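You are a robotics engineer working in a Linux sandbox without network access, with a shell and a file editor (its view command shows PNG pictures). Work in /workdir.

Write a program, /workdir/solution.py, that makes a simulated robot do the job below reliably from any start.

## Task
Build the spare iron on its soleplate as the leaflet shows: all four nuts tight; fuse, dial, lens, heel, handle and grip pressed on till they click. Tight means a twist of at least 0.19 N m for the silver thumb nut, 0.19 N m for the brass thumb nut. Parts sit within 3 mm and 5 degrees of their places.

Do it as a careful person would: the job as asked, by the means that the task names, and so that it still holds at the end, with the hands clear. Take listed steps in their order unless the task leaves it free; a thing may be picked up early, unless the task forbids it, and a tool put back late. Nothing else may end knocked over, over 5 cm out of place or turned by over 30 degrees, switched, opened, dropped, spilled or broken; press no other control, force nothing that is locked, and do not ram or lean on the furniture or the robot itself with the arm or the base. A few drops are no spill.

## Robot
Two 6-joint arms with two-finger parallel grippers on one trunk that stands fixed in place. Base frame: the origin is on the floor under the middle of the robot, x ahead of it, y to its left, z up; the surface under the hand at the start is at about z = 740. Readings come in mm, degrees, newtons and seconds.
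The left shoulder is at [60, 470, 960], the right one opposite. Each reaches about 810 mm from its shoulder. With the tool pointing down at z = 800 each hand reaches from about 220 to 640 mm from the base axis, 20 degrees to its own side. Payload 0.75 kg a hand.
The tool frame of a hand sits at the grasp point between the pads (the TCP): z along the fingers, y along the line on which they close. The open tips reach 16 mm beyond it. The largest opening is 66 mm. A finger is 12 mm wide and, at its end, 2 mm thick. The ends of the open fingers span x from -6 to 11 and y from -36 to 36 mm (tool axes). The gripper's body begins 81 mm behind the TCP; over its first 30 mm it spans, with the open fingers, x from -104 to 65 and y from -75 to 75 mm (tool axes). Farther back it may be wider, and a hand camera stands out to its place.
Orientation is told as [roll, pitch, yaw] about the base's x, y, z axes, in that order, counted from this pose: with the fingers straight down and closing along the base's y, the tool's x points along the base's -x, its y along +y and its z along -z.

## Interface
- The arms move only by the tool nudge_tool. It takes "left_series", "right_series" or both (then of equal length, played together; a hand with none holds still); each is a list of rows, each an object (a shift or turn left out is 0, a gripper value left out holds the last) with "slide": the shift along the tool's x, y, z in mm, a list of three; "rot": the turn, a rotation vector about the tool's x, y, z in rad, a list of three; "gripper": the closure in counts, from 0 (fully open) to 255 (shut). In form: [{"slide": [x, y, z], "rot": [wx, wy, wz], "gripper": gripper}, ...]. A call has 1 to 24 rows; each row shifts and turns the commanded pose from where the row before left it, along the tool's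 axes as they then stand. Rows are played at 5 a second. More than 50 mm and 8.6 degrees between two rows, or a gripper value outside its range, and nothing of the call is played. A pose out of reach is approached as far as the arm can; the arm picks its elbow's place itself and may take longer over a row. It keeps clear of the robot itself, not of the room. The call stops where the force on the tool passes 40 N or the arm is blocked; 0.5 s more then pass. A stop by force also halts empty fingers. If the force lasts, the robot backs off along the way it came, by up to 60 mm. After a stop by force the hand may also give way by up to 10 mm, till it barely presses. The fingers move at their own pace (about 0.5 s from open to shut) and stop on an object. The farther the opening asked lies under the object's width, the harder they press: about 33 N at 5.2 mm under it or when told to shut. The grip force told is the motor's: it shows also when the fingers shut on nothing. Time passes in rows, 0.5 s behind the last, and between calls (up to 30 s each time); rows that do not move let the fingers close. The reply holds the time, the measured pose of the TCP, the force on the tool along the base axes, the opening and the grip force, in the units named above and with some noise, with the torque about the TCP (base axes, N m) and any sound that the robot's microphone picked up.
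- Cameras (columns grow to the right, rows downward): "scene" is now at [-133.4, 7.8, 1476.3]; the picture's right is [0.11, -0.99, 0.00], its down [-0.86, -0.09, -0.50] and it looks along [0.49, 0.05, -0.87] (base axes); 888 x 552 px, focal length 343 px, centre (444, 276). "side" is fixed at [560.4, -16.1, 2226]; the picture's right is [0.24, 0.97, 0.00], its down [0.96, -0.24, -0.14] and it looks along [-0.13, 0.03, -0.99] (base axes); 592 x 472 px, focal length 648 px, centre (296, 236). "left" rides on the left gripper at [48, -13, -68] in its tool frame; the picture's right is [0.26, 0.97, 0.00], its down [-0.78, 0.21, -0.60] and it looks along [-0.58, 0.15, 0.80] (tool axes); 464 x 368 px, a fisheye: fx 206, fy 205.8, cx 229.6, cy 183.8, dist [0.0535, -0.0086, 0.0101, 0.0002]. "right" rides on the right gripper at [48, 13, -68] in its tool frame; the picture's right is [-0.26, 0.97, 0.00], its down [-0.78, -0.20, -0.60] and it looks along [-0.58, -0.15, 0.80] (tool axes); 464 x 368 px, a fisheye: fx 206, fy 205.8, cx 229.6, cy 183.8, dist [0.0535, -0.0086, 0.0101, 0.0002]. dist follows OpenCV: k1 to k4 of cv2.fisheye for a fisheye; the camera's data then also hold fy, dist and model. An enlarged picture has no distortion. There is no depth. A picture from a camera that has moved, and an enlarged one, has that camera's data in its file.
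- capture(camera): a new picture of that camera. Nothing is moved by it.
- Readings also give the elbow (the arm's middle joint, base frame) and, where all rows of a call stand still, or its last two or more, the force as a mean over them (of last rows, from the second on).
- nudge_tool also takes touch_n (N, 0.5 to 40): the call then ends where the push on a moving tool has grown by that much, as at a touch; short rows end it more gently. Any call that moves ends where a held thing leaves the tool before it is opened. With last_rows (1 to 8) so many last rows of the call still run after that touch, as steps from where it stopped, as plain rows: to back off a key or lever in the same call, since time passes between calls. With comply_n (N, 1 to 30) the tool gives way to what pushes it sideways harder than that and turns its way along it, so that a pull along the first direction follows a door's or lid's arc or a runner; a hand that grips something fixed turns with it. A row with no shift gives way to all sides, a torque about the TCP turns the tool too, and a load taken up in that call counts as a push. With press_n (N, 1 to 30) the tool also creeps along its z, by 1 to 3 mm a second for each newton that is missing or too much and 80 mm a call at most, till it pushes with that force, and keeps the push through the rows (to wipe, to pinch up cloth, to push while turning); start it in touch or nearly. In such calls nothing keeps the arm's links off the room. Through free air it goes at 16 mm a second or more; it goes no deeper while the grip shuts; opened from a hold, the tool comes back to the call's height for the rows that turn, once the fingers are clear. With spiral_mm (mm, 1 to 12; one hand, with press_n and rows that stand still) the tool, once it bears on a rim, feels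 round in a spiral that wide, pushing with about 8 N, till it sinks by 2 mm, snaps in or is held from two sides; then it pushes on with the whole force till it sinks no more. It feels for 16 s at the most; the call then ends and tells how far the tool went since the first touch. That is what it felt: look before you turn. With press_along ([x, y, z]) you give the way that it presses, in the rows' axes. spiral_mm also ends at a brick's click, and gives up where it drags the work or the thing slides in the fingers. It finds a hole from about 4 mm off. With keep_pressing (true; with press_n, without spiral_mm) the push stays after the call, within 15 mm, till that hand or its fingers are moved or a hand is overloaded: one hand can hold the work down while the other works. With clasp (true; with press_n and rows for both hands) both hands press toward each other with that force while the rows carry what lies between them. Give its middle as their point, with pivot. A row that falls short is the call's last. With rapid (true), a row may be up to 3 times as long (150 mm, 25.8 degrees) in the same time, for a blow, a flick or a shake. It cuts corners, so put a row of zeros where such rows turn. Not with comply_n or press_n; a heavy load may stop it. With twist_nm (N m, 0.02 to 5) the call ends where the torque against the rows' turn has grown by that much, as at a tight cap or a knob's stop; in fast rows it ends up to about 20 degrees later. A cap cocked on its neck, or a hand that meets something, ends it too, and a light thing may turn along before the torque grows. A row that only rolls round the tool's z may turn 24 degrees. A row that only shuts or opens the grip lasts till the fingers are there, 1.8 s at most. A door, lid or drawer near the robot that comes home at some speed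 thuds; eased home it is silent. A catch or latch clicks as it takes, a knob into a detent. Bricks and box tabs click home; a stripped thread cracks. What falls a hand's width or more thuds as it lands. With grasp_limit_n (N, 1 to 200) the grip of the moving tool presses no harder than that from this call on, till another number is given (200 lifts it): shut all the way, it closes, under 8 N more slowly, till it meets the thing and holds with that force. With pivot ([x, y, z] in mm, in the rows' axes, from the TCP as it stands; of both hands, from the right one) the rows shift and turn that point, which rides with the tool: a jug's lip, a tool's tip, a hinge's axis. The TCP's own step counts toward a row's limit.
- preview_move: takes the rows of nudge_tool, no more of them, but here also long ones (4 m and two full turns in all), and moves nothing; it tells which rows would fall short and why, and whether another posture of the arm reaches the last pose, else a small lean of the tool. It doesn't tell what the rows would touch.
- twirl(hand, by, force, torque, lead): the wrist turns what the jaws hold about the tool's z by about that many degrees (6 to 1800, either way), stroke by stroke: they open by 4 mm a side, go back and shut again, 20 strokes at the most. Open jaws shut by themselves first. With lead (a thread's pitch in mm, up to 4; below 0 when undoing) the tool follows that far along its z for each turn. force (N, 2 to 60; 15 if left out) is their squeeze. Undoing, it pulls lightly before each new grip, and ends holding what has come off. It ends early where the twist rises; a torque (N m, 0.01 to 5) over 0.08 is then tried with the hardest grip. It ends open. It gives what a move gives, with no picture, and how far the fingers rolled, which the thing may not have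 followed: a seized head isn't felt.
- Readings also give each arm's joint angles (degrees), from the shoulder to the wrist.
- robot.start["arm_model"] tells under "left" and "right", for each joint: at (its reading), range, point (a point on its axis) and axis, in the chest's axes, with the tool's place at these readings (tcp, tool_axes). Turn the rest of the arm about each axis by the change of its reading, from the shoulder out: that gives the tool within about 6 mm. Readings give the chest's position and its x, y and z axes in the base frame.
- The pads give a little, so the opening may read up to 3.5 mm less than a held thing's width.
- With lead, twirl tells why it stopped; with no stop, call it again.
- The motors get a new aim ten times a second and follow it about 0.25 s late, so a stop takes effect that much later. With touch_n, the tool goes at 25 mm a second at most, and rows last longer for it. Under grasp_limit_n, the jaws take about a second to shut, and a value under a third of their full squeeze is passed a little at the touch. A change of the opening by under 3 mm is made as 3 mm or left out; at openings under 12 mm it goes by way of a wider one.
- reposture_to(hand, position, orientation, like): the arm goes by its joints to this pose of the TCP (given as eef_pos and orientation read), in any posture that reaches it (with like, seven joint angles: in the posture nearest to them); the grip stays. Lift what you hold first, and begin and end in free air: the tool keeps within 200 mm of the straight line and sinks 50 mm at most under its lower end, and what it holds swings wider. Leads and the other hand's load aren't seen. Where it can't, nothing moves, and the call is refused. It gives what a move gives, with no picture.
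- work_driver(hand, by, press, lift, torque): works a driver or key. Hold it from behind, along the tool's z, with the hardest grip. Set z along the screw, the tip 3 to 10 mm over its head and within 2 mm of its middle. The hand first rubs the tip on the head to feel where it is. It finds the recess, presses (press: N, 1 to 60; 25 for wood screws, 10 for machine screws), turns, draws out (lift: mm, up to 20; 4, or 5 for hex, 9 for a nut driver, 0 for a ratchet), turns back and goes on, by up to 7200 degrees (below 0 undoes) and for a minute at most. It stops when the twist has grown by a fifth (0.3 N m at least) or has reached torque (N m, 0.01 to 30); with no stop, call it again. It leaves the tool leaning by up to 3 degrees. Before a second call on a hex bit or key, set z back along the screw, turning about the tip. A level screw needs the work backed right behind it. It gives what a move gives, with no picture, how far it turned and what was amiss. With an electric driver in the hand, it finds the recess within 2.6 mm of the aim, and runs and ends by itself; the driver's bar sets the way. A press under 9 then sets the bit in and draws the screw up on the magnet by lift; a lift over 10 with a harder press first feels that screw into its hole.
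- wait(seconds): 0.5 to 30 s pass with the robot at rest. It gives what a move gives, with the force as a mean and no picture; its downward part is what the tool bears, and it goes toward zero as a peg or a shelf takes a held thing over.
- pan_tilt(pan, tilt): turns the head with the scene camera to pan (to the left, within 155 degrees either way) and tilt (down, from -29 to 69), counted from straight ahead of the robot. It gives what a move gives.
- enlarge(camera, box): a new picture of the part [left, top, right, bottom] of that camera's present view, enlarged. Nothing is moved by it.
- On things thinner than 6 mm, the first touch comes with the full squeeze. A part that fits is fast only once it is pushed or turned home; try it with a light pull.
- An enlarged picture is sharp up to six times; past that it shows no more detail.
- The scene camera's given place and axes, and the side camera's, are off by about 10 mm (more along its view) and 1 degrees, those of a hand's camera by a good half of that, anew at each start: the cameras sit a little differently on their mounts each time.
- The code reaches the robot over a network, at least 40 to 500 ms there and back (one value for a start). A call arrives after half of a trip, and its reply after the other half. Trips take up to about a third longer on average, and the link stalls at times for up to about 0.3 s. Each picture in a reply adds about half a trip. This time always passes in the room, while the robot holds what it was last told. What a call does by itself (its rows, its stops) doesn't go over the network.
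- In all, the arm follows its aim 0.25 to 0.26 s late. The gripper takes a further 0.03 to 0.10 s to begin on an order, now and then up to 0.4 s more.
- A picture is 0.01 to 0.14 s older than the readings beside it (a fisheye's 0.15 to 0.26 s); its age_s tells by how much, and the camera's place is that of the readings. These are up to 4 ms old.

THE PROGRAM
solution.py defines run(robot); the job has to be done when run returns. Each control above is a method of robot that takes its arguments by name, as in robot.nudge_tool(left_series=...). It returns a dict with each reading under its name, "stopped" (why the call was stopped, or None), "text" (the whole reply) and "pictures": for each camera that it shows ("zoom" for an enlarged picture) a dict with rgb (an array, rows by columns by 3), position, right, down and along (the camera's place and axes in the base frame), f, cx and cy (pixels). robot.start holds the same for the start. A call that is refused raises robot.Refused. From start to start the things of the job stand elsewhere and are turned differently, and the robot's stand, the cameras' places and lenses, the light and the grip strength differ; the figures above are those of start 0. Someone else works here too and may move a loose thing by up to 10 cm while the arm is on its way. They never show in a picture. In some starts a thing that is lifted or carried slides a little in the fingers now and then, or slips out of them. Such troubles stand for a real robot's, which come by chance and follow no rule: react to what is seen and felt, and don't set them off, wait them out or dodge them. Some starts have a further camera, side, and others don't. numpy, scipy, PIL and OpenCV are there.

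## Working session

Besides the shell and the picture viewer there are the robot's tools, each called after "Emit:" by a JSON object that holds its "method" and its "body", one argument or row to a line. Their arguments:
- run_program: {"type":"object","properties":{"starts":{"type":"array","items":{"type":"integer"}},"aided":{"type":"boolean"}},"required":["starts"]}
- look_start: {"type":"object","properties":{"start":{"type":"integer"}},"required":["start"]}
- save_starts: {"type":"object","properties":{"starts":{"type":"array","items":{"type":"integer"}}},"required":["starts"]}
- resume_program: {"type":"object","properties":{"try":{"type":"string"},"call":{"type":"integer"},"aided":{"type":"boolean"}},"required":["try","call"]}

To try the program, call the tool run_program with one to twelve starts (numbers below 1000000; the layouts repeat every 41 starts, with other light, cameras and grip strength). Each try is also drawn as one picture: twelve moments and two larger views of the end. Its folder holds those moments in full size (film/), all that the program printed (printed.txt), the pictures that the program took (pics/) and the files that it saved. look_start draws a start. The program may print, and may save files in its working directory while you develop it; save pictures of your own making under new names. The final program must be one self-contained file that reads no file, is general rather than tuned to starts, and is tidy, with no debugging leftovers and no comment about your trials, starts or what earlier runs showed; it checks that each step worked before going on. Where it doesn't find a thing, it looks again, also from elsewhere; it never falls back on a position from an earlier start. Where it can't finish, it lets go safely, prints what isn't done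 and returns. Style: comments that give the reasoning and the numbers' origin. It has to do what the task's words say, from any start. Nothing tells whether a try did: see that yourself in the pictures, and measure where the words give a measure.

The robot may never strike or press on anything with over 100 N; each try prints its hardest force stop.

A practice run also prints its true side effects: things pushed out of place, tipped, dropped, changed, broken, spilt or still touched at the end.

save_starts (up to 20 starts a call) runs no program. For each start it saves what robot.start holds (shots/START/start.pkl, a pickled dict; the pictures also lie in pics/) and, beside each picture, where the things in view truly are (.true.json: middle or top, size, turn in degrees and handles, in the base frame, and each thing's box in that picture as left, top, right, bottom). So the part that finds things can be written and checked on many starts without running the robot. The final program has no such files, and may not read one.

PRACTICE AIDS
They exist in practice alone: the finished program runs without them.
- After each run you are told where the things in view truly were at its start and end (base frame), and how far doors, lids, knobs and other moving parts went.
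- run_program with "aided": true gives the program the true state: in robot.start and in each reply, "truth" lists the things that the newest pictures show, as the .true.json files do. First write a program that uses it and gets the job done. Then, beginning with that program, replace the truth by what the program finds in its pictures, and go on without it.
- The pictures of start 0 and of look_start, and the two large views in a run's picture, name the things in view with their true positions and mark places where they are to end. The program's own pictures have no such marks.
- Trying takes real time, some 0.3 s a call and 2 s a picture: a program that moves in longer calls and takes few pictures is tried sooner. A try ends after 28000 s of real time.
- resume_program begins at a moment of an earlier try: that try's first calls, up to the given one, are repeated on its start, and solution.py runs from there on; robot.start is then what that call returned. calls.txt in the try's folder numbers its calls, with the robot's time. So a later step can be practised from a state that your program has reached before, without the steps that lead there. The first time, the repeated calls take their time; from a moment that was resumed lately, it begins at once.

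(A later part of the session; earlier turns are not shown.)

```bash
cd /workdir && for r in 027_start9 027_start30 027_start3 026_start33; do echo "== $r"; awk '/STEP handle/{p=1} p' runs/$r/notes.txt | grep -E " (push|STEP|entry|seat|check|TROUBLE) " | sed -e 's/stopped in row.*the force on the tool/STOP/' | cut -d' ' -f3- | cut -c1-100 | awk '{printf "%s; ", $0} /True|STOP|check|STEP|stopped/{print ""}' | sed -e 's/None False//g; s/ push //g' | cut -c1-520; done
```

```text
== 027_start9
r STEP handle ; 
r entry handle 4.7 11.0 [1.1 0.  4.7] 0.0; r seat handle 1.8 0.0 [0.1 2.  1.8]; r 12 [0.8 1.6 0.5] [-6.9 12.3  9.9] ; r 20 [1.1 1.4 0.3] [-10.8  15.3  13.4] ; r 28 [1.4 0.6 0.4] [ 4.7 -7.2 14.5] ; r 36 [ 2.9 -0.9 -0.9] [ 3.7 -8.1 17.1] ; r 44 [ 3.1 -1.1 -1. ] [-2.5  3.2 24.6] ; r 52 [ 3.1 -1.  -1.1] [-6.3  9.9 27.8] ; r 60 [ 2.9 -1.1 -1. ] [ 1.5 -2.7 -0.7] STOP passed its limit at 40 N (the readings are from af; 
r check handle 2.1 -0.6 1.2 False; 
r 12 [ 0.3 -0.4 -0.3] [-3.2  2.7 10. ] ; r 20 [ 1.2 -1.4 -0.2] [-9.   7.6 14. ] ; r 28 [ 1.9 -2.4 -0.2] [ 0.4 -0.2 13.7] ; r 36 [ 2.7 -3.2 -0.4] [-12.6  10.1  23.5] ; r 44 [ 2.8 -3.3 -0.4] [-10.3   9.3  27.2] ; r 52 [ 3.2 -3.5 -0.5] [-14.3  11.4  29.2] ; r 60 [ 3.5 -2.5  0.1] [-4.8  3.6  1.2] STOP passed its limit at 40 N (the readings are from af; 
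r check handle 3.7 -2.6 1.1 False; 
r 12 [-0.7  0.3 -0.6] [-11.3  10.    9.4] ; r 20 [ 0.1 -1.2 -0.9] [-10.   10.4  14.1] ; r 28 [ 1.1 -1.5 -0.7] [-10.3  10.4  17.5] ; r 36 [ 2.2 -2.4 -0.7] [-6.9  6.  20.3] ; r 44 [ 2.4 -2.6 -0.7] [-17.9  16.9  26.5] ; r 52 [ 2.4 -2.  -0.3] [-2.9  3.9  0.6] STOP passed its limit at 40 N (the readings are from af; 
r check handle 4.1 -4.3 2.0 False; 
r check handle 7.2 -2.7 1.6 False; 
r check handle 10.7 -1.5 0.5 False; 
l entry handle 8.3 11.0 [-1.1 -1.   8.3] 0.0; l seat handle 1.1 0.0 [-0.2  1.6  1.1]; l 12 [-0.2  0.5  1. ] [13.2 17.2  9.1] ; l 20 [-1.  -0.2  0.5] [12.3 17.7 12.2] ; l 28 [-1.2 -0.2 -0.6] [14.4 17.7 15.1] None True; 
l check handle 1.1 -0.9 1.2 True; 
l STEP grip ; 
l entry grip 2.3 5.2 [0.9 1.3 2.3] 0.0; l seat grip 2.3 0.0 [0.9 1.1 2.3]; l 12 [0.9 1.1 2.3] [ 9.2 12.  10.2] ; l 20 [0.5 0.8 2. ] [ 6.9  7.7 12.1] ; l 28 [-0.  -0.1  1.9] [ 5.7  4.5 13.4] ; l 36 [-0.  -0.2  1.8] [18.9 23.7 20.8] ; l 44 [ 0.2 -0.4  2.4] [-4.2 -8.7 -2.7] STOP passed its limit at 40 N (the readings are from af; 
l check grip 1.2 2.3 0.5 False; 
l 12 [ 0.  -0.3 -1.9] [-3.2 -3.3  7.9] ; l 20 [-0.3 -0.5 -2.1] [12.8 15.1 13.1] ; l 28 [-0.8 -0.4 -2.1] [10.3 10.1 13.6] ; l 36 [-1.3 -1.1 -3. ] [15.9 18.3 20.6] ; l 44 [-2.  -1.9  0.3] [-1.7 -1.8 -0.4] STOP passed its limit at 40 N (the readings are from af; 
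l check grip 2.0 2.3 1.8 True; 
== 027_start30
r STEP handle ; 
r TROUBLE handle the part slipped out of the fingers (test); l entry handle 4.6 11.0 [ 0.1 -0.7  4.6] 0.0; l seat handle 0.6 0.0 [0.5 0.5 0.6]; l 12 [-0.2 -0.2  0.5] [-6.  -8.3  2. ] ; l 20 [-0.5 -0.2  0.3] [11.1 11.  16.1] ; l 28 [-0.7 -0.4  0.4] [-2.3 -3.5 13.5] ; l 36 [-0.8 -0.4  0.3] [-3.7 -4.5 16.3] ; l 44 [-0.7 -0.3 -0.7] [13.5 13.2 27.9] None True; 
l check handle 0.8 -1.0 0.6 True; 
l STEP grip ; 
l TROUBLE grip the part slipped out of the fingers (test); l TROUBLE grip no hand can get at the grip; l entry grip 2.4 5.2 [ 0.3 -0.2  2.4] 0.0; l seat grip 2.1 0.0 [0.7 0.6 2.1]; l 12 [0.2 0.2 2.1] [-3.5 -4.6  7.3] ; l 20 [ 0.2 -0.1  2. ] [ 2.3  2.8 10.1] ; l 28 [-0.  -0.2  1.7] [ 4.   5.2 15.7] ; l 36 [-0.  -0.2  1.5] [14.9 14.  24.3] ; l 44 [-0.2 -0.3  1.4] [-0.6 -0.1 21.4] ; l 52 [-0.4 -0.4  1.4] [-9.2 -8.7 19.9] ; l 60 [-0.5 -0.4  1.2] [ 3.6  3.4 29.3] ; l 68 [ 0.3 -0.7  2.1] [5.5 5.5 1.1] STOP passed its lim
l check grip 1.4 3.1 1.3 False; 
l 12 [0.6 1.1 0.7] [ 2.4  3.4 10.6] ; l 20 [0.2 0.8 0.7] [ 1.9  3.1 11.7] ; l 28 [-0.1  0.6  0.5] [ 3.2  2.7 14.9] ; l 36 [-0.2  0.5  0.3] [ 7.1  8.6 20. ] ; l 44 [-0.4  0.1  0.2] [ 2.9  3.  19.8] ; l 52 [-0.4  0.  -0.6] [ 5.8  7.1 27. ] None True; 
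l check grip 1.9 1.7 1.2 True; 
== 027_start3
r STEP handle ; 
r TROUBLE handle the part slipped out of the fingers (test); l entry handle 7.9 11.0 [ 2.  -0.4  7.9] 0.0; l seat handle 7.0 0.0 [0.8 1.7 7. ]; l 12 [1.  1.5 6.9] [3.5 3.8 7.4] ; l 20 [0.6 1.2 6.8] [ 4.6  4.1 11. ] ; l 28 [0.1 0.7 6.8] [ 6.2  5.9 14.6] ; l 36 [-0.4 -0.3  6.8] [ 3.6  2.3 17.4] ; l 44 [-1.3 -1.2  6.5] [ 6.1  4.9 23.1] ; l 52 [-1.8 -1.6  6.3] [10.6 10.2 27.5] ; l 60 [-2.2 -2.3  6.1] [11.6 12.1 32.1] ; l check handle 3.3 8.8 6.3 False; 
l 12 [ 0.5 -0.1  9.5] [ 7.9  7.4 10.2] ; l 20 [ 0.1 -0.7  9.5] [14.1 12.6 15.1] ; l 28 [-0.2 -1.6  9.5] [ 0.9 -1.3 13.9] ; l 36 [-0.5 -2.   9.6] [ 2.2 -0.2 17.4] ; l 44 [-0.8 -2.2  9.5] [ 6.1  4.2 21.9] ; l 52 [-1.2 -2.1  9.4] [ 3.6  3.  27.3] ; l 60 [-1.3 -2.3  9.4] [10.9 10.5 32.4] ; l check handle 4.5 9.1 7.2 False; 
l check handle 5.3 9.6 8.0 False; 
l check handle 3.3 8.6 7.7 False; 
l 12 [1.  1.6 8.6] [ 8.5  9.4 10.1] ; l 20 [ 0.8 -0.3  8.8] [ 3.   2.3 12.8] ; l 28 [ 0.6 -0.9  8.8] [ 9.6 10.3 18.2] ; l 36 [ 0.3 -1.1  8.9] [ 6.9  5.2 21.1] ; l 44 [ 0.2 -1.4  8.8] [15.7 15.5 27.6] ; l 52 [-0.  -1.5  8.8] [16.8 16.2 30.7] ; l 60 [ 1.1 -2.7 10.4] [3.7 3.8 0.2] STOP passed its limit at 40 N (the readings are from after; 
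l check handle 7.5 9.2 8.9 False; 
l check handle 8.3 9.3 8.2 False; 
l check handle 7.2 9.7 9.2 False; 
l entry handle 7.6 11.0 [3.1 0.  7.6] 0.0; l seat handle 3.2 0.0 [2.6 0.3 3.2]; l 12 [ 0.2 -1.   0.9] [-2.5 -4.8  1.7] ; l 20 [-0.1 -1.   0.1] [ 7.9  9.  15.2] ; l 28 [-0.2 -1.1  0.1] [ 9.5 10.  18.8] ; l 36 [-0.4 -1.3  0. ] [ 4.3  4.1 17.6] ; l 44 [-0.  -0.9 -0.7] [17.9 17.4 26.6] None True; 
l check handle 1.2 -0.5 1.3 True; 
l STEP grip ; 
l TROUBLE grip the part slipped out of the fingers (test); l entry grip 2.4 5.2 [ 0.7 -0.6  2.4] 0.0; l seat grip 2.1 0.0 [ 1.1 -0.1  2.1]; l 12 [ 0.3 -1.   2.2] [ 1.4 -1.5  6.8] ; l 20 [-0.2 -1.2  2.3] [-2.  -3.7  7.4] ; l 28 [-0.2 -1.1  2. ] [ 7.5  5.7 17.4] ; l 36 [-0.2 -1.4  1.5] [13.3 12.3 21.3] ; l 44 [-0.3 -1.7  1.6] [-1.6 -3.  17.4] ; l 52 [-0.1 -1.7  1. ] [ 3.2  1.8 19.4] None True; 
l check grip 1.6 2.7 0.4 True; 
== 026_start33
r STEP handle ; 
r entry handle 4.6 11.0 [0.4 0.4 4.6] 0.0; r seat handle 1.0 0.0 [-0.   1.3  1. ]; r 12 [0.  1.2 0.6] [-6.   8.6 10.4] ; r 20 [0.4 0.9 0.7] [-3.3  6.8 12.4] ; r 28 [0.5 0.7 0.7] [-8.1 13.2 16.9] ; r 36 [1.1 0.1 0.6] [-13.1  20.   20.8] ; r 44 [ 1.8 -0.9  0.7] [ 4.8 -8.9 20.4] ; r 52 [ 2.3 -0.9 -0.1] [-0.9 -1.3 23.6] None True; 
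r check handle 1.1 -0.1 0.3 True; 
r STEP grip ; 
l entry grip 3.3 5.2 [-3.8 -3.3  3.3] 0.0; l seat grip 3.7 0.0 [-2.2 -2.6  3.7]; l 12 [-2.3 -2.7  3.2] [12.7 16.6 10.8] ; l 20 [-3.2 -3.4  3.6] [ 3.5  2.6 11.4] ; l 28 [-3.4 -3.5  3.6] [ 1.8  0.4 11.8] ; l 36 [-3.6 -3.6  3.6] [ 7.   8.9 18.9] ; l 44 [-4.1 -3.9  3.3] [ 9.1 11.4 22. ] ; l 52 [-4.5 -3.6  3.5] [-5.7 -7.8 -3.5] STOP passed its limit at 40 N (the readings are from af; 
l check grip 2.9 4.7 2.8 False; 
l 12 [-0.2  0.8 -0. ] [11.8 14.2 11.6] ; l 20 [-0.7 -0.   0.1] [ 9.2 11.9 12.4] ; l 28 [-0.9 -0.2  0.1] [10.6 12.3 17.5] ; l 36 [-1.5 -1.   0.3] [-0.2 -0.7 17.3] ; l 44 [-2.1 -1.8 -0.1] [ 0.5  0.7 19.9] ; l 52 [-2.  -3.2  2.3] [6.  7.5 1.3] STOP passed its limit at 40 N (the readings are from after; 
l check grip 4.2 4.8 2.4 False; 
l check grip 4.0 4.7 2.9 False; 
l check grip 3.7 5.3 2.6 False; 
l 12 [-0.5  0.3 -0.2] [10.6 13.9 11.7] ; l 20 [-0.8 -0.1 -0.1] [14.3 16.1 14.1] ; l 28 [-1.1 -0.4  0. ] [11.5 14.7 16. ] ; l 36 [-1.4 -0.7 -0.1] [14.8 18.7 20.7] ; l 44 [-1.8 -1.3 -0.1] [15.  15.9 24.2] ; l 52 [-2.  -2.   2.3] [-3.3 -4.5 -2.5] STOP passed its limit at 40 N (the readings are from af; 
l check grip 4.3 4.7 3.1 False; 
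l check grip 4.2 4.9 3.3 False; 
l check grip 4.0 5.3 2.9 False; 
l entry grip 3.5 5.2 [0.3 0.1 3.5] 0.0; l seat grip 3.6 0.0 [0.5 0.5 3.6]; l 12 [0.6 0.7 3.5] [ 6.1  8.3 10.3] ; l 20 [0.3 0.3 3.6] [10.5 16.3 13.5] ; l 28 [0.1 0.1 3.6] [10.  13.7 16.6] ; l 36 [-0.2 -0.2  3.7] [13.6 17.5 19.6] ; l 44 [-0.3 -0.3  3.6] [13.7 18.2 23.6] ; l 52 [ 0.  -0.   3.5] [-2.4 -4.7 -1.9] STOP passed its limit at 40 N (the readings are from af; 
l check grip 1.4 2.3 1.9 False; 
l 12 [-0.6  0.2 -1.8] [0.7 0.9 7.4] ; l 20 [-0.7  0.1 -2. ] [ 6.8  8.4 11.3] ; l 28 [-1.2 -0.4 -2.3] [15.9 17.2 18.1] ; l 36 [-1.3 -0.6 -2.4] [ 6.9  8.9 18. ] ; l 44 [-1.8 -1.4 -3. ] [ 7.9 10.9 21.7] None True; 
l check grip 2.1 2.5 3.0 True; 
```

```bash
cd /workdir && cat > dev/ent.py <<'E'
import glob,re,collections,sys
R=collections.defaultdict(list)
for nf in sorted(sum((glob.glob('/workdir/runs/%s_start*/notes.txt'%r) for r in sys.argv[1:]),[])):
    cur=None; seq=None; n0=0
    for l in open(nf):
        w=l.split()
        if len(w)<4: continue
        if w[3]=='STEP': cur=' '.join(w[4:]); seq=[nf.split('/')[-2].replace('_start','/')[1:]]; R[cur].append(seq)
        if cur in('fuse','lens','dial','heel','handle','grip') or seq is None: continue
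        r=l.split(cur,1)[-1].split(); n=int(w[0][1:])
        if w[3]=='guide': n0=n
        if w[3]=='entry': seq.append('e%d'%(n-n0))
        elif w[3]=='stirred': seq.append('ST')
        elif w[3]=='snag': seq.append('sn')
        elif w[3]=='seat': seq.append('s'+r[0])
        elif w[3]=='check': seq.append('c%s/%s/%s'%tuple(r[:3]))
        elif w[3]=='TROUBLE' and 'test' not in l: seq.append('T')
for k,v in R.items():
    if k in('fuse','lens','dial','heel','handle','grip'): continue
    odd=[s for s in v if len(s)>4]
    print('==',k,len(v),'calls to entry',[int(s[1][1:]) for s in v if len(s)>1 and s[1][0]=='e'])
    print('   '+'; '.join(' '.join(s[:22]) for s in odd))
E
python3 dev/ent.py 025 026 027
```

```text
Traceback (most recent call last):
  File "/workdir/dev/ent.py", line 10, in <module>
    r=l.split(cur,1)[-1].split(); n=int(w[0][1:])
                                    ~~~^^^^^^^^^^
ValueError: invalid literal for int() with base 10: 'ile'
```

```bash
cd /workdir; wc -l src/*; cat src/80_job.py
```

```text
   214 src/10_geom.py
    71 src/20_models.py
    66 src/25_parts.py
   328 src/30_vision.py
   489 src/40_arm.py
   121 src/50_room.py
   359 src/55_grasps.py
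   364 src/60_survey.py
   392 src/70_task.py
   372 src/80_job.py
  2776 total


# ---------------------------------------------------------------------------------------------------------------------
# The job
# ---------------------------------------------------------------------------------------------------------------------

class Step:
    """A step of the leaflet. The part's origin goes to (x, 0, z). It comes in sideways above the height over, and on
    the way down meets its guide (the soleplate, unless a part is named) at the height entry. Then it rests, or is
    screwed down a thread of some pitch, or stops 2 mm short till it is pressed at a spot (x, y) of its own, and clicks.
    If it stays higher than it should by more than snag, it is caught on an edge."""

    def __init__(self, name, x, z, entry, over=0.0, guide=None, pitch=None, spot=None, snag=3.0):
        self.name, self.kind, self.home = name, KINDS[name], shift(x, 0, z)
        self.entry, self.over = entry - z, max(over, entry) - z
        self.guide, self.pitch, self.spot, self.snag = guide, pitch, spot, snag + 2 * bool(spot)
        self.drop = 0 if spot else 4  # unless it has to be pushed, a part may be let go of a little too high
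        self.part, self.tight, self.done, self.presses = None, False, False, 0

    def twin(self, T):
        """The twin of a pose that is turned most like home."""
        twins = T @ self.kind.twins
        return twins[np.trace(inv(self.home) @ twins, axis1=1, axis2=2).argmax()]

    def error(self, T):
        """How far a pose is beside home and above it, and by how many degrees it is turned from it."""
        off = inv(self.home) @ self.twin(T)
        middle = apply(off, self.kind.shape.middle) - self.kind.shape.middle
        turned = angle_between(off[:3, 2], UP) if self.kind.round else np.linalg.norm(vector_of(off))
        return np.hypot(*middle[:2]), middle[2], math.degrees(turned)


def leaflet():
    return [Step("element", 0, SOLE_TOP, STUD_TOP),
            Step("insulator", 0, 29.8, STUD_TOP),
            Step("pressure plate", 0, 33.8, STUD_TOP),
            *(Step("silver nut", x, 41.8, STUD_TOP, pitch=1.25) for x in STUDS),
            Step("terminal block", -82, SOLE_TOP, 35.2, 45),
            Step("thermostat", -10, 41.8, 47.4, 53, "pressure plate"),
            *(Step("spacer", x, 52.8, STUD_TOP) for x in STUDS),
            Step("fuse", -82, 39.8, 45.5, guide="terminal block", spot=(0, 0)),
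            Step("skirt", 0, 19.8, SOLE_TOP, STUD_TOP, snag=1.4),  # it can ride on the soleplate's 2 mm step
            Step("hood", 0, 44.8, 59.2, STUD_TOP),
            *(Step("brass nut", x, 73.8, STUD_TOP, pitch=1.0) for x in STUDS),
            Step("heel", -85.1, 73.8, 82.8, 115, "hood", spot=(6, 0)),
            Step("lens", 62.3, 73.8, 80.3, guide="hood", spot=(0, 0)),
            Step("dial", -10, 74.8, 82.8, 85, "thermostat", spot=(0, 0)),
            Step("handle", 0, 73.8, 84.8, 87, spot=(-10, 0)),
            Step("grip", 0, 124.0, 129.2, guide="handle", spot=(-23, 0))]


# Where to feel for a hole that was missed: on two rings, within the 1.3 mm that the narrowest chamfer catches.
SEARCH = [r * np.array([math.cos(a), math.sin(a)]) for r, n in ((1.4, 5), (2.8, 9)) for a in np.arange(n) * 2 * math.pi / n]
ROUND = np.array([rot_z(-rad(angle)) for angle in range(0, 360, 5)])  # clockwise, as a nut is done up
NUT_OPENING = 35.0
TWIST = 0.25  # N m: above the 0.19 that is asked for, and below the 0.35 at which a nut turns in the fingers


class Job(Hands):
    def __init__(self, robot):
        super().__init__(robot)
        self.steps = leaflet()

    def build(self):
        self.prepare([step.kind for step in self.steps])
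        for step in self.steps:
            self.do(step)

    def do(self, step):
        """Works at a step, by whatever its part's state calls for, till a look shows it done."""
        trouble = None
        for _ in range(24):
            try:
                if trouble:
                    self.recover(step, trouble)
                elif step.part is None or not step.part.fitted:
                    self.fetch(step)
                    self.put_on(step)
                elif step.pitch:
                    self.screw(step)
                else:
                    self.press(step)
                trouble = None
                if step.part is not None and step.part.fitted and self.check(step):
                    break
            except Trouble as raised:
                note("TROUBLE", step, raised)
                trouble = raised
        else:
            raise Trouble(f"the {step.name} could not be fitted" + (f": {trouble}" if trouble else ""))
        # Its guides hold a part closer to its home than a picture can tell.
        step.done, step.part.T = True, step.home
        self.scene.map_heights()
        if step.name in ("skirt", "hood"):
            self.scene.stand += step.kind.shape.moved(step.home)

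    def recover(self, step, trouble):
        """Gets the hand free, has a fresh look at the table, and finds the part again if it is lost."""
        part, arm, lost = self.handled, self.active, isinstance(trouble, Missing)
        if self.holding():
            self.let_go()
        elif self.held is not None:
            part.T, self.held, arm.load, lost = step.home if part.fitted else arm.tool() @ self.in_hand, None, 0.0, True
        if arm is not None and self.scene.room().hand_gap(arm.tool(), OPEN, 4) < 10:
            self.withdraw()
        if lost and part in self.scene.loose():
            self.scene.forget(part)
            self.look_round(part.kind, part.middle())
        else:
            self.look_round()

    def check(self, step):
        """Whether the step is done: the part is seen at home and, unless it only rests, has clicked or is tight. One that
        three looks from different sides do not show on its guides counts as loose again."""
        part, seen, placed = step.part, False, step.part.T
        fast = step.tight or step.spot and any(arm.clicked for arm in self.arms)
        # From where the hand let go, the camera sees too little of the largest parts.
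        first = (0, 25) if part.shape.radius > 90 or self.active is None else ()
        self.use(self.active or self.arms[int(step.home[0, 3] > 0)])
        part.doubt = doubt((1.2, 1.2, 5 if step.pitch else 2), 2)
        for swings in (first, (50, 0), (-50, 20)):
            if self.examine_from_about(part, swings) if swings else self.examine(part):
                seen, (beside, above, turned) = True, step.error(part.T)
                note("check", part, beside, above, turned, fast)
                if fast:  # it can't have locked anywhere but at home, so it only has to be there still
                    if beside < 5 and above < 5:
                        return True
                elif step.spot or step.pitch:  # ready to be pressed or screwed
                    if step.presses < 3 and beside < 4 and turned < 12 and above < step.entry + 1:
                        return False
                elif beside < 3 and turned < 4.5 and above < 2.2:
                    return True
        part.fitted, step.presses, step.tight = False, 0, False
        if not seen:
            part.T = placed
            raise Missing(f"the {part.name} is not on its place")
        return False

    # Putting on ---------------------------------------------------------------------------------------------------

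    def fetch(self, step):
        """Takes up a part for the step, in a hold in which it can be put on."""
        for _ in range(10):
            parts = [part for part in self.scene.loose() if part.kind is step.kind]
            if not parts:
                step.part = None
                if not self.look_round(step.kind):
                    raise Trouble(f"the {step.name} is nowhere to be seen")
                continue
            goal = Station(step.kind, step.home, self.arms, step.over + 14).check(self.scene.room(*parts), step.drop)
            routes = [(plan(part, self.arms, self.scene.room(part), self.tried, goal), part) for part in parts]
            route, step.part = min(routes, key=lambda pair: pair[0].cost if pair[0] else np.inf)
            note("route", step, *((route.cost, route.arm, step.kind.grasps.index(route.grasp), route.target is not None and route.target[:3, 3]) if route else ()))
            if route is None:
                self.make_way(step.part, goal)
            elif self.pick(step.part, route):
                if route.target is None:
                    return
                if not self.set_down(route.target):
                    self.put_aside()
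        raise Trouble(f"the {step.name} can't be got into a hold that fits it")

    def find_home(self, step, views, home):
        """Where the step's part belongs by what the views show of the thing that guides it, if they show enough."""
        guide = next((other.part for other in self.steps if other.name == step.guide), None)
        shape, T = (SOLE, np.eye(4)) if guide is None else (guide.shape, guide.T)
        screens = [self.active.blinds(), *self.scene.screens(guide), *[(SOLE, np.eye(4))] * (guide is not None)]
        found = fit(views, shape, T, doubt((0.9, 0.9, 0.4), (0.15, 0.15, 0.3 if guide is None else 0.7)), screens, (6, 4, 3))
        note("guide", step, found, views, shape)
        if found.support < 0.3 or found.count < 25:
            return home
        moved = found.T @ inv(T)  # the guide is level, whatever the fit says
        return shift(*apply(moved, step.home[:3, 3])[:2], step.home[2, 3]) @ rot_z(vector_of(moved)[2])

    def put_on(self, step):
        """Brings the held part over its place, lowers it onto its guides, starts or presses it, and lets go."""
        arm, part = self.active, self.held
        for either in self.arms:
            either.clicked = False
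        twin = self.best_twin(step.home, step.over + 14, step.drop, (45, 90, 135) if step.pitch else ())
        if twin is None:
            self.tried += self.tried[-1:] * 2
            raise Trouble(f"the {part.name} is not held so that it can be put on")
        home, hover = step.home, shift(0, 0, step.over + 14) @ step.home @ twin @ inv(self.in_hand)
        lookout = self.lookout(hover)
        if lookout is not None:
            self.go(lookout)
            home = self.find_home(step, self.views_of(apply(home, part.shape.points)), home)
        self.go(hover)
        if step.over > step.entry + 20:
            self.check_hold(self.views_of(self.held_points()))
            arm.settle(shift(0, 0, step.over + 8) @ step.home @ twin @ inv(self.in_hand), within=1.5)
            arm.line(shift(0, 0, step.entry + 10) @ step.home @ twin @ inv(self.in_hand), 40)
        for _ in range(3):
            views = self.views_of(np.vstack([self.held_points(), self.held_points() - 14 * UP]))
            self.check_hold(views)
            home = self.find_home(step, views, home)
            goal = home @ twin @ inv(self.in_hand)
            point = apply(self.in_hand @ inv(twin), (0, 0, 0))  # the place on the tool that is to meet the guide
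            room = self.scene.room(part)
            rise = max(needed_rise(room, goal, self.grasp.width, step.drop)[0], min(-room.hand_gap(goal, arm.width, 1), step.drop))
            arm.line(shift(0, 0, step.entry + 7) @ goal, 60)
            arm.settle(shift(0, 0, step.entry + 4) @ goal, point)
            part.fitted = True
            if self.enter(step, goal, point, rise):
                return self.release()
            part.fitted = False
            arm.line(shift(0, 0, step.entry + 12) @ goal, 60)
        part.studied = False
        raise Trouble(f"the {part.name} does not go on")

    def enter(self, step, goal, point, rise):
        """Lowers the part to the goal, or to so far above it as the fingers must stay. False if it misses its guides."""
        arm, radius = self.active, step.kind.shape.radius
        entered = max(step.entry - (2.5 if step.spot else 3.7), rise + 1)
        height = arm.lower(goal, point, entered - 0.8, 2.5, 7, SEARCH)
        note("entry", step, height, step.entry, arm.offset(goal, point), rise)
        if height > entered + 1:
            arm.stir(goal, point, radius, 2.2)
            height = arm.lower(goal, point, entered - 0.8, 2.5)
            note("stirred in", step, height)
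        if height > entered + 1:
            return False
        height = arm.lower(goal, point, rise - 0.5, 6 if step.entry > 20 else 3)
        for reach in () if step.pitch else (1.5, 2.2, 3.0):
            if height > rise + step.snag:
                note("snag", step, height, rise)
                arm.stir(goal, point, radius, reach)
                height = arm.lower(goal, point, rise - 0.5)
        note("seat", step, height, rise, arm.offset(goal, point))
        if step.pitch:
            self.start_thread(step, shift(0, 0, height) @ goal)
        # A push through a hold that is off to one side would tip the part; it is then pressed from above instead.
        elif step.spot and np.hypot(*(apply(inv(self.in_hand), TIP)[:2] - step.spot)) < 25:
            self.push(goal, point)
        return True

    # Clicking -----------------------------------------------------------------------------------------------------

    def push(self, goal, point):
        """Pushes a point of the tool down toward the goal, harder and harder, till something clicks."""
        arm = self.active
        # The task gives 6 to 24 N for such fits. The reading holds up to 8 N of friction, and shows about half of each
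        # newton that is asked for.
        for force in range(12, 80, 8):
            if arm.clicked:
                break
            height = arm.offset(goal, point)[2]
            stopped = arm.step(shift(0, 0, height - 1) @ goal, force, point, lead=0.5)
            note("push", "", force, arm.offset(goal, point), arm.force, stopped, arm.clicked)
            if stopped or arm.force[2] > 32 or arm.offset(goal, point)[2] < -5:
                break

    def press(self, step):
        """Presses a part that sits on its guides home with the shut fingertips."""
        part, room = step.part, self.scene.room()
        step.presses += 1
        spot = apply(part.T, (*step.spot, 0))
        spot[2] = room.top(spot, 1)
        poses = np.array([pointing(spot + 5 * math.sin(rad(lean)) * UP, rad(heading), rad(lean), rad(roll))
                          for lean in (0, 10, 20, 30, 40, 48) for heading in range(0, 360, 15) for roll in (0, 90, 180, 270)])
        costs = np.array([strain(arm, poses, 30) + 0.3 * (arm is not self.active) for arm in self.arms])
        reached = np.isfinite(costs).any(0)
        costs[:, reached] += np.where(room.hand_gap(shift(0, 0, 3) @ poses[reached], 0) > 0, 0, np.inf)
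        if not np.isfinite(costs.min()):
            raise Trouble(f"no hand can press the {part.name}")
        side, best = np.unravel_index(costs.argmin(), costs.shape)
        self.use(self.arms[side])
        arm = self.active
        self.go(shift(0, 0, 30) @ poses[best], 0)
        self.views_of(part.points())
        arm.line(shift(0, 0, 8) @ poses[best], 60)
        arm.settle(shift(0, 0, 5) @ poses[best])
        arm.lower(poses[best], end=-step.entry)
        self.push(shift(0, 0, -step.error(part.T)[1]) @ poses[best], TIP)
        arm.rise(HOVER)
        arm.grip(OPEN)

    # Screwing -----------------------------------------------------------------------------------------------------

    @staticmethod
    def arcs(arm, poses, room):
        """For each of the tool's poses round a nut, by how many more it can go on: half a turn at the most."""
        q = arm.joints(poses)
        good = joint_room(q) > rad(3)
        good[good] = room.hand_gap(poses[good], NUT_OPENING - 2) > -0.5
        good &= np.roll(good, -1) & (abs(np.roll(q, -1, 0) - q).max(1) < rad(13))
        return np.array([np.argmin(np.append(np.roll(good, -k)[:36], False)) for k in range(len(poses))])

    def start_thread(self, step, T):
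        """Turns the nut as far as the present hold allows, pushing lightly, so that it catches before it is let go of."""
        arm = self.active
        poses = step.home @ ROUND @ inv(step.home) @ T
        count = self.arcs(arm, poses, self.scene.room(step.part))[0]
        note("start", step, count * 5)
        if count:
            arm.follow(arm.timed(arm.joints(poses[:count + 1]), 150), push=4)

    def screw(self, step):
        """Does the nut up stroke by stroke, till the twist stops two strokes in a row with the nut seen to be down."""
        nut, room, choices = step.part, self.scene.room(step.part), []
        for arm, grasp in itertools.product(self.arms, step.kind.grasps):
            if grasp.T[0, 2] > -1e-6:  # leaning the other way is the same as half a turn further round
                counts = self.arcs(arm, step.home @ ROUND @ grasp.T, room)
                merit = counts.max() * (1 if arm is self.active else 0.8) - 8 * angle_between(grasp.T[:3, 2], -UP)
                longest = np.nonzero(counts == counts.max())[0]
                choices.append((merit - 99 * (counts.max() < 3), arm, grasp, longest[len(longest) // 2], counts.max()))
        _, arm, grasp, first, count = max(choices, key=lambda choice: choice[0])
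        note("arc", step, arm.side, count * 5, math.degrees(angle_between(grasp.T[:3, 2], -UP)))
        if count < 3:
            raise Trouble(f"no hand has room to turn the {step.name}")
        poses = step.home @ np.roll(ROUND, -first, 0)[:count + 1] @ grasp.T
        height = max(step.error(nut.T)[1], 0)
        self.use(arm)
        self.go(shift(0, 0, height + 35) @ poses[0], NUT_OPENING)
        self.views_of(nut.points())
        arm.line(shift(0, 0, height + 12) @ poses[0])
        if arm.lower(poses[0], end=height, stride=4) > height + 3.5:
            raise Trouble(f"the fingers do not get down round the {step.name}")
        turned_when_down = 0.0
        for _ in range(14):
            turns, stops = self.strokes(poses, height, step.pitch)
            nut.T, nut.doubt = shift(0, 0, max(height - turns * step.pitch, 0)) @ step.home, doubt((0.7, 0.7, 2), 1.5)
            if not self.examine(nut):
                break
            before, height = height, max(step.error(nut.T)[1], 0)
            note("screwed", step, turns, stops, height, before - height)
            # A weak grip slips on a nut that is tight, before the twist is felt.
            turned_when_down += turns * (max(before, height) < 1)
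            step.tight = height < 2.2 if stops == 2 else turned_when_down > 4
            if step.tight or stops == 2 or before - height < 0.3 * turns * step.pitch and height > 1:
                break
        self.withdraw()

    def strokes(self, poses, height, pitch):
        """Turns a nut that is so high above its seat by two turns or so, and ends with the fingers open round it.
        Returns the turns made and the number of strokes in a row that the twist has stopped."""
        arm, turns, stops = self.active, 0.0, 0
        while turns < 2 and stops < 2:
            heights = np.maximum(height - pitch * (turns + np.arange(len(poses)) / len(ROUND)), 0)
            path = arm.joints(np.array([shift(0, 0, z) @ T for z, T in zip(heights, poses)]))
            stopped = arm.follow(arm.timed(path, 150, 11), 0, rapid=True, twist_nm=TWIST)
            reached = abs(path - arm.q).max(1).argmin()
            if stopped:
                note("stop", "", stopped[:75], reached * 5, heights[reached], arm.torque[2] * 100, arm.width)
            if stopped and "torque" not in stopped:
                arm.grip(NUT_OPENING)
                raise Trouble(f"the hand was stopped while turning ({stopped})")
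            turns += reached / len(ROUND)
            stops = (stops + 1 if reached < 12 else 1) if stopped else 0
            back = arm.joints(shift(0, 0, heights[reached]) @ poses[max(reached, 1)::-1])
            arm.follow(arm.timed(back, 150, 13), NUT_OPENING, rapid=True)
        return turns, stops

    # Ending -------------------------------------------------------------------------------------------------------

    def finish(self):
        """Lets go of anything that is still held, and takes the hands clear."""
        if self.holding():
            self.let_go()
        self.use(None)


def run(robot):
    job = Job(robot)
    for stage in (job.build, job.finish):
        try:
            stage()
        except (Trouble, robot.Refused) as trouble:
            print("Stopped:", trouble)
    left = [step.name for step in job.steps if not step.done]
    print("Not done: " + ", ".join(left) if left else "The iron is built.")
```

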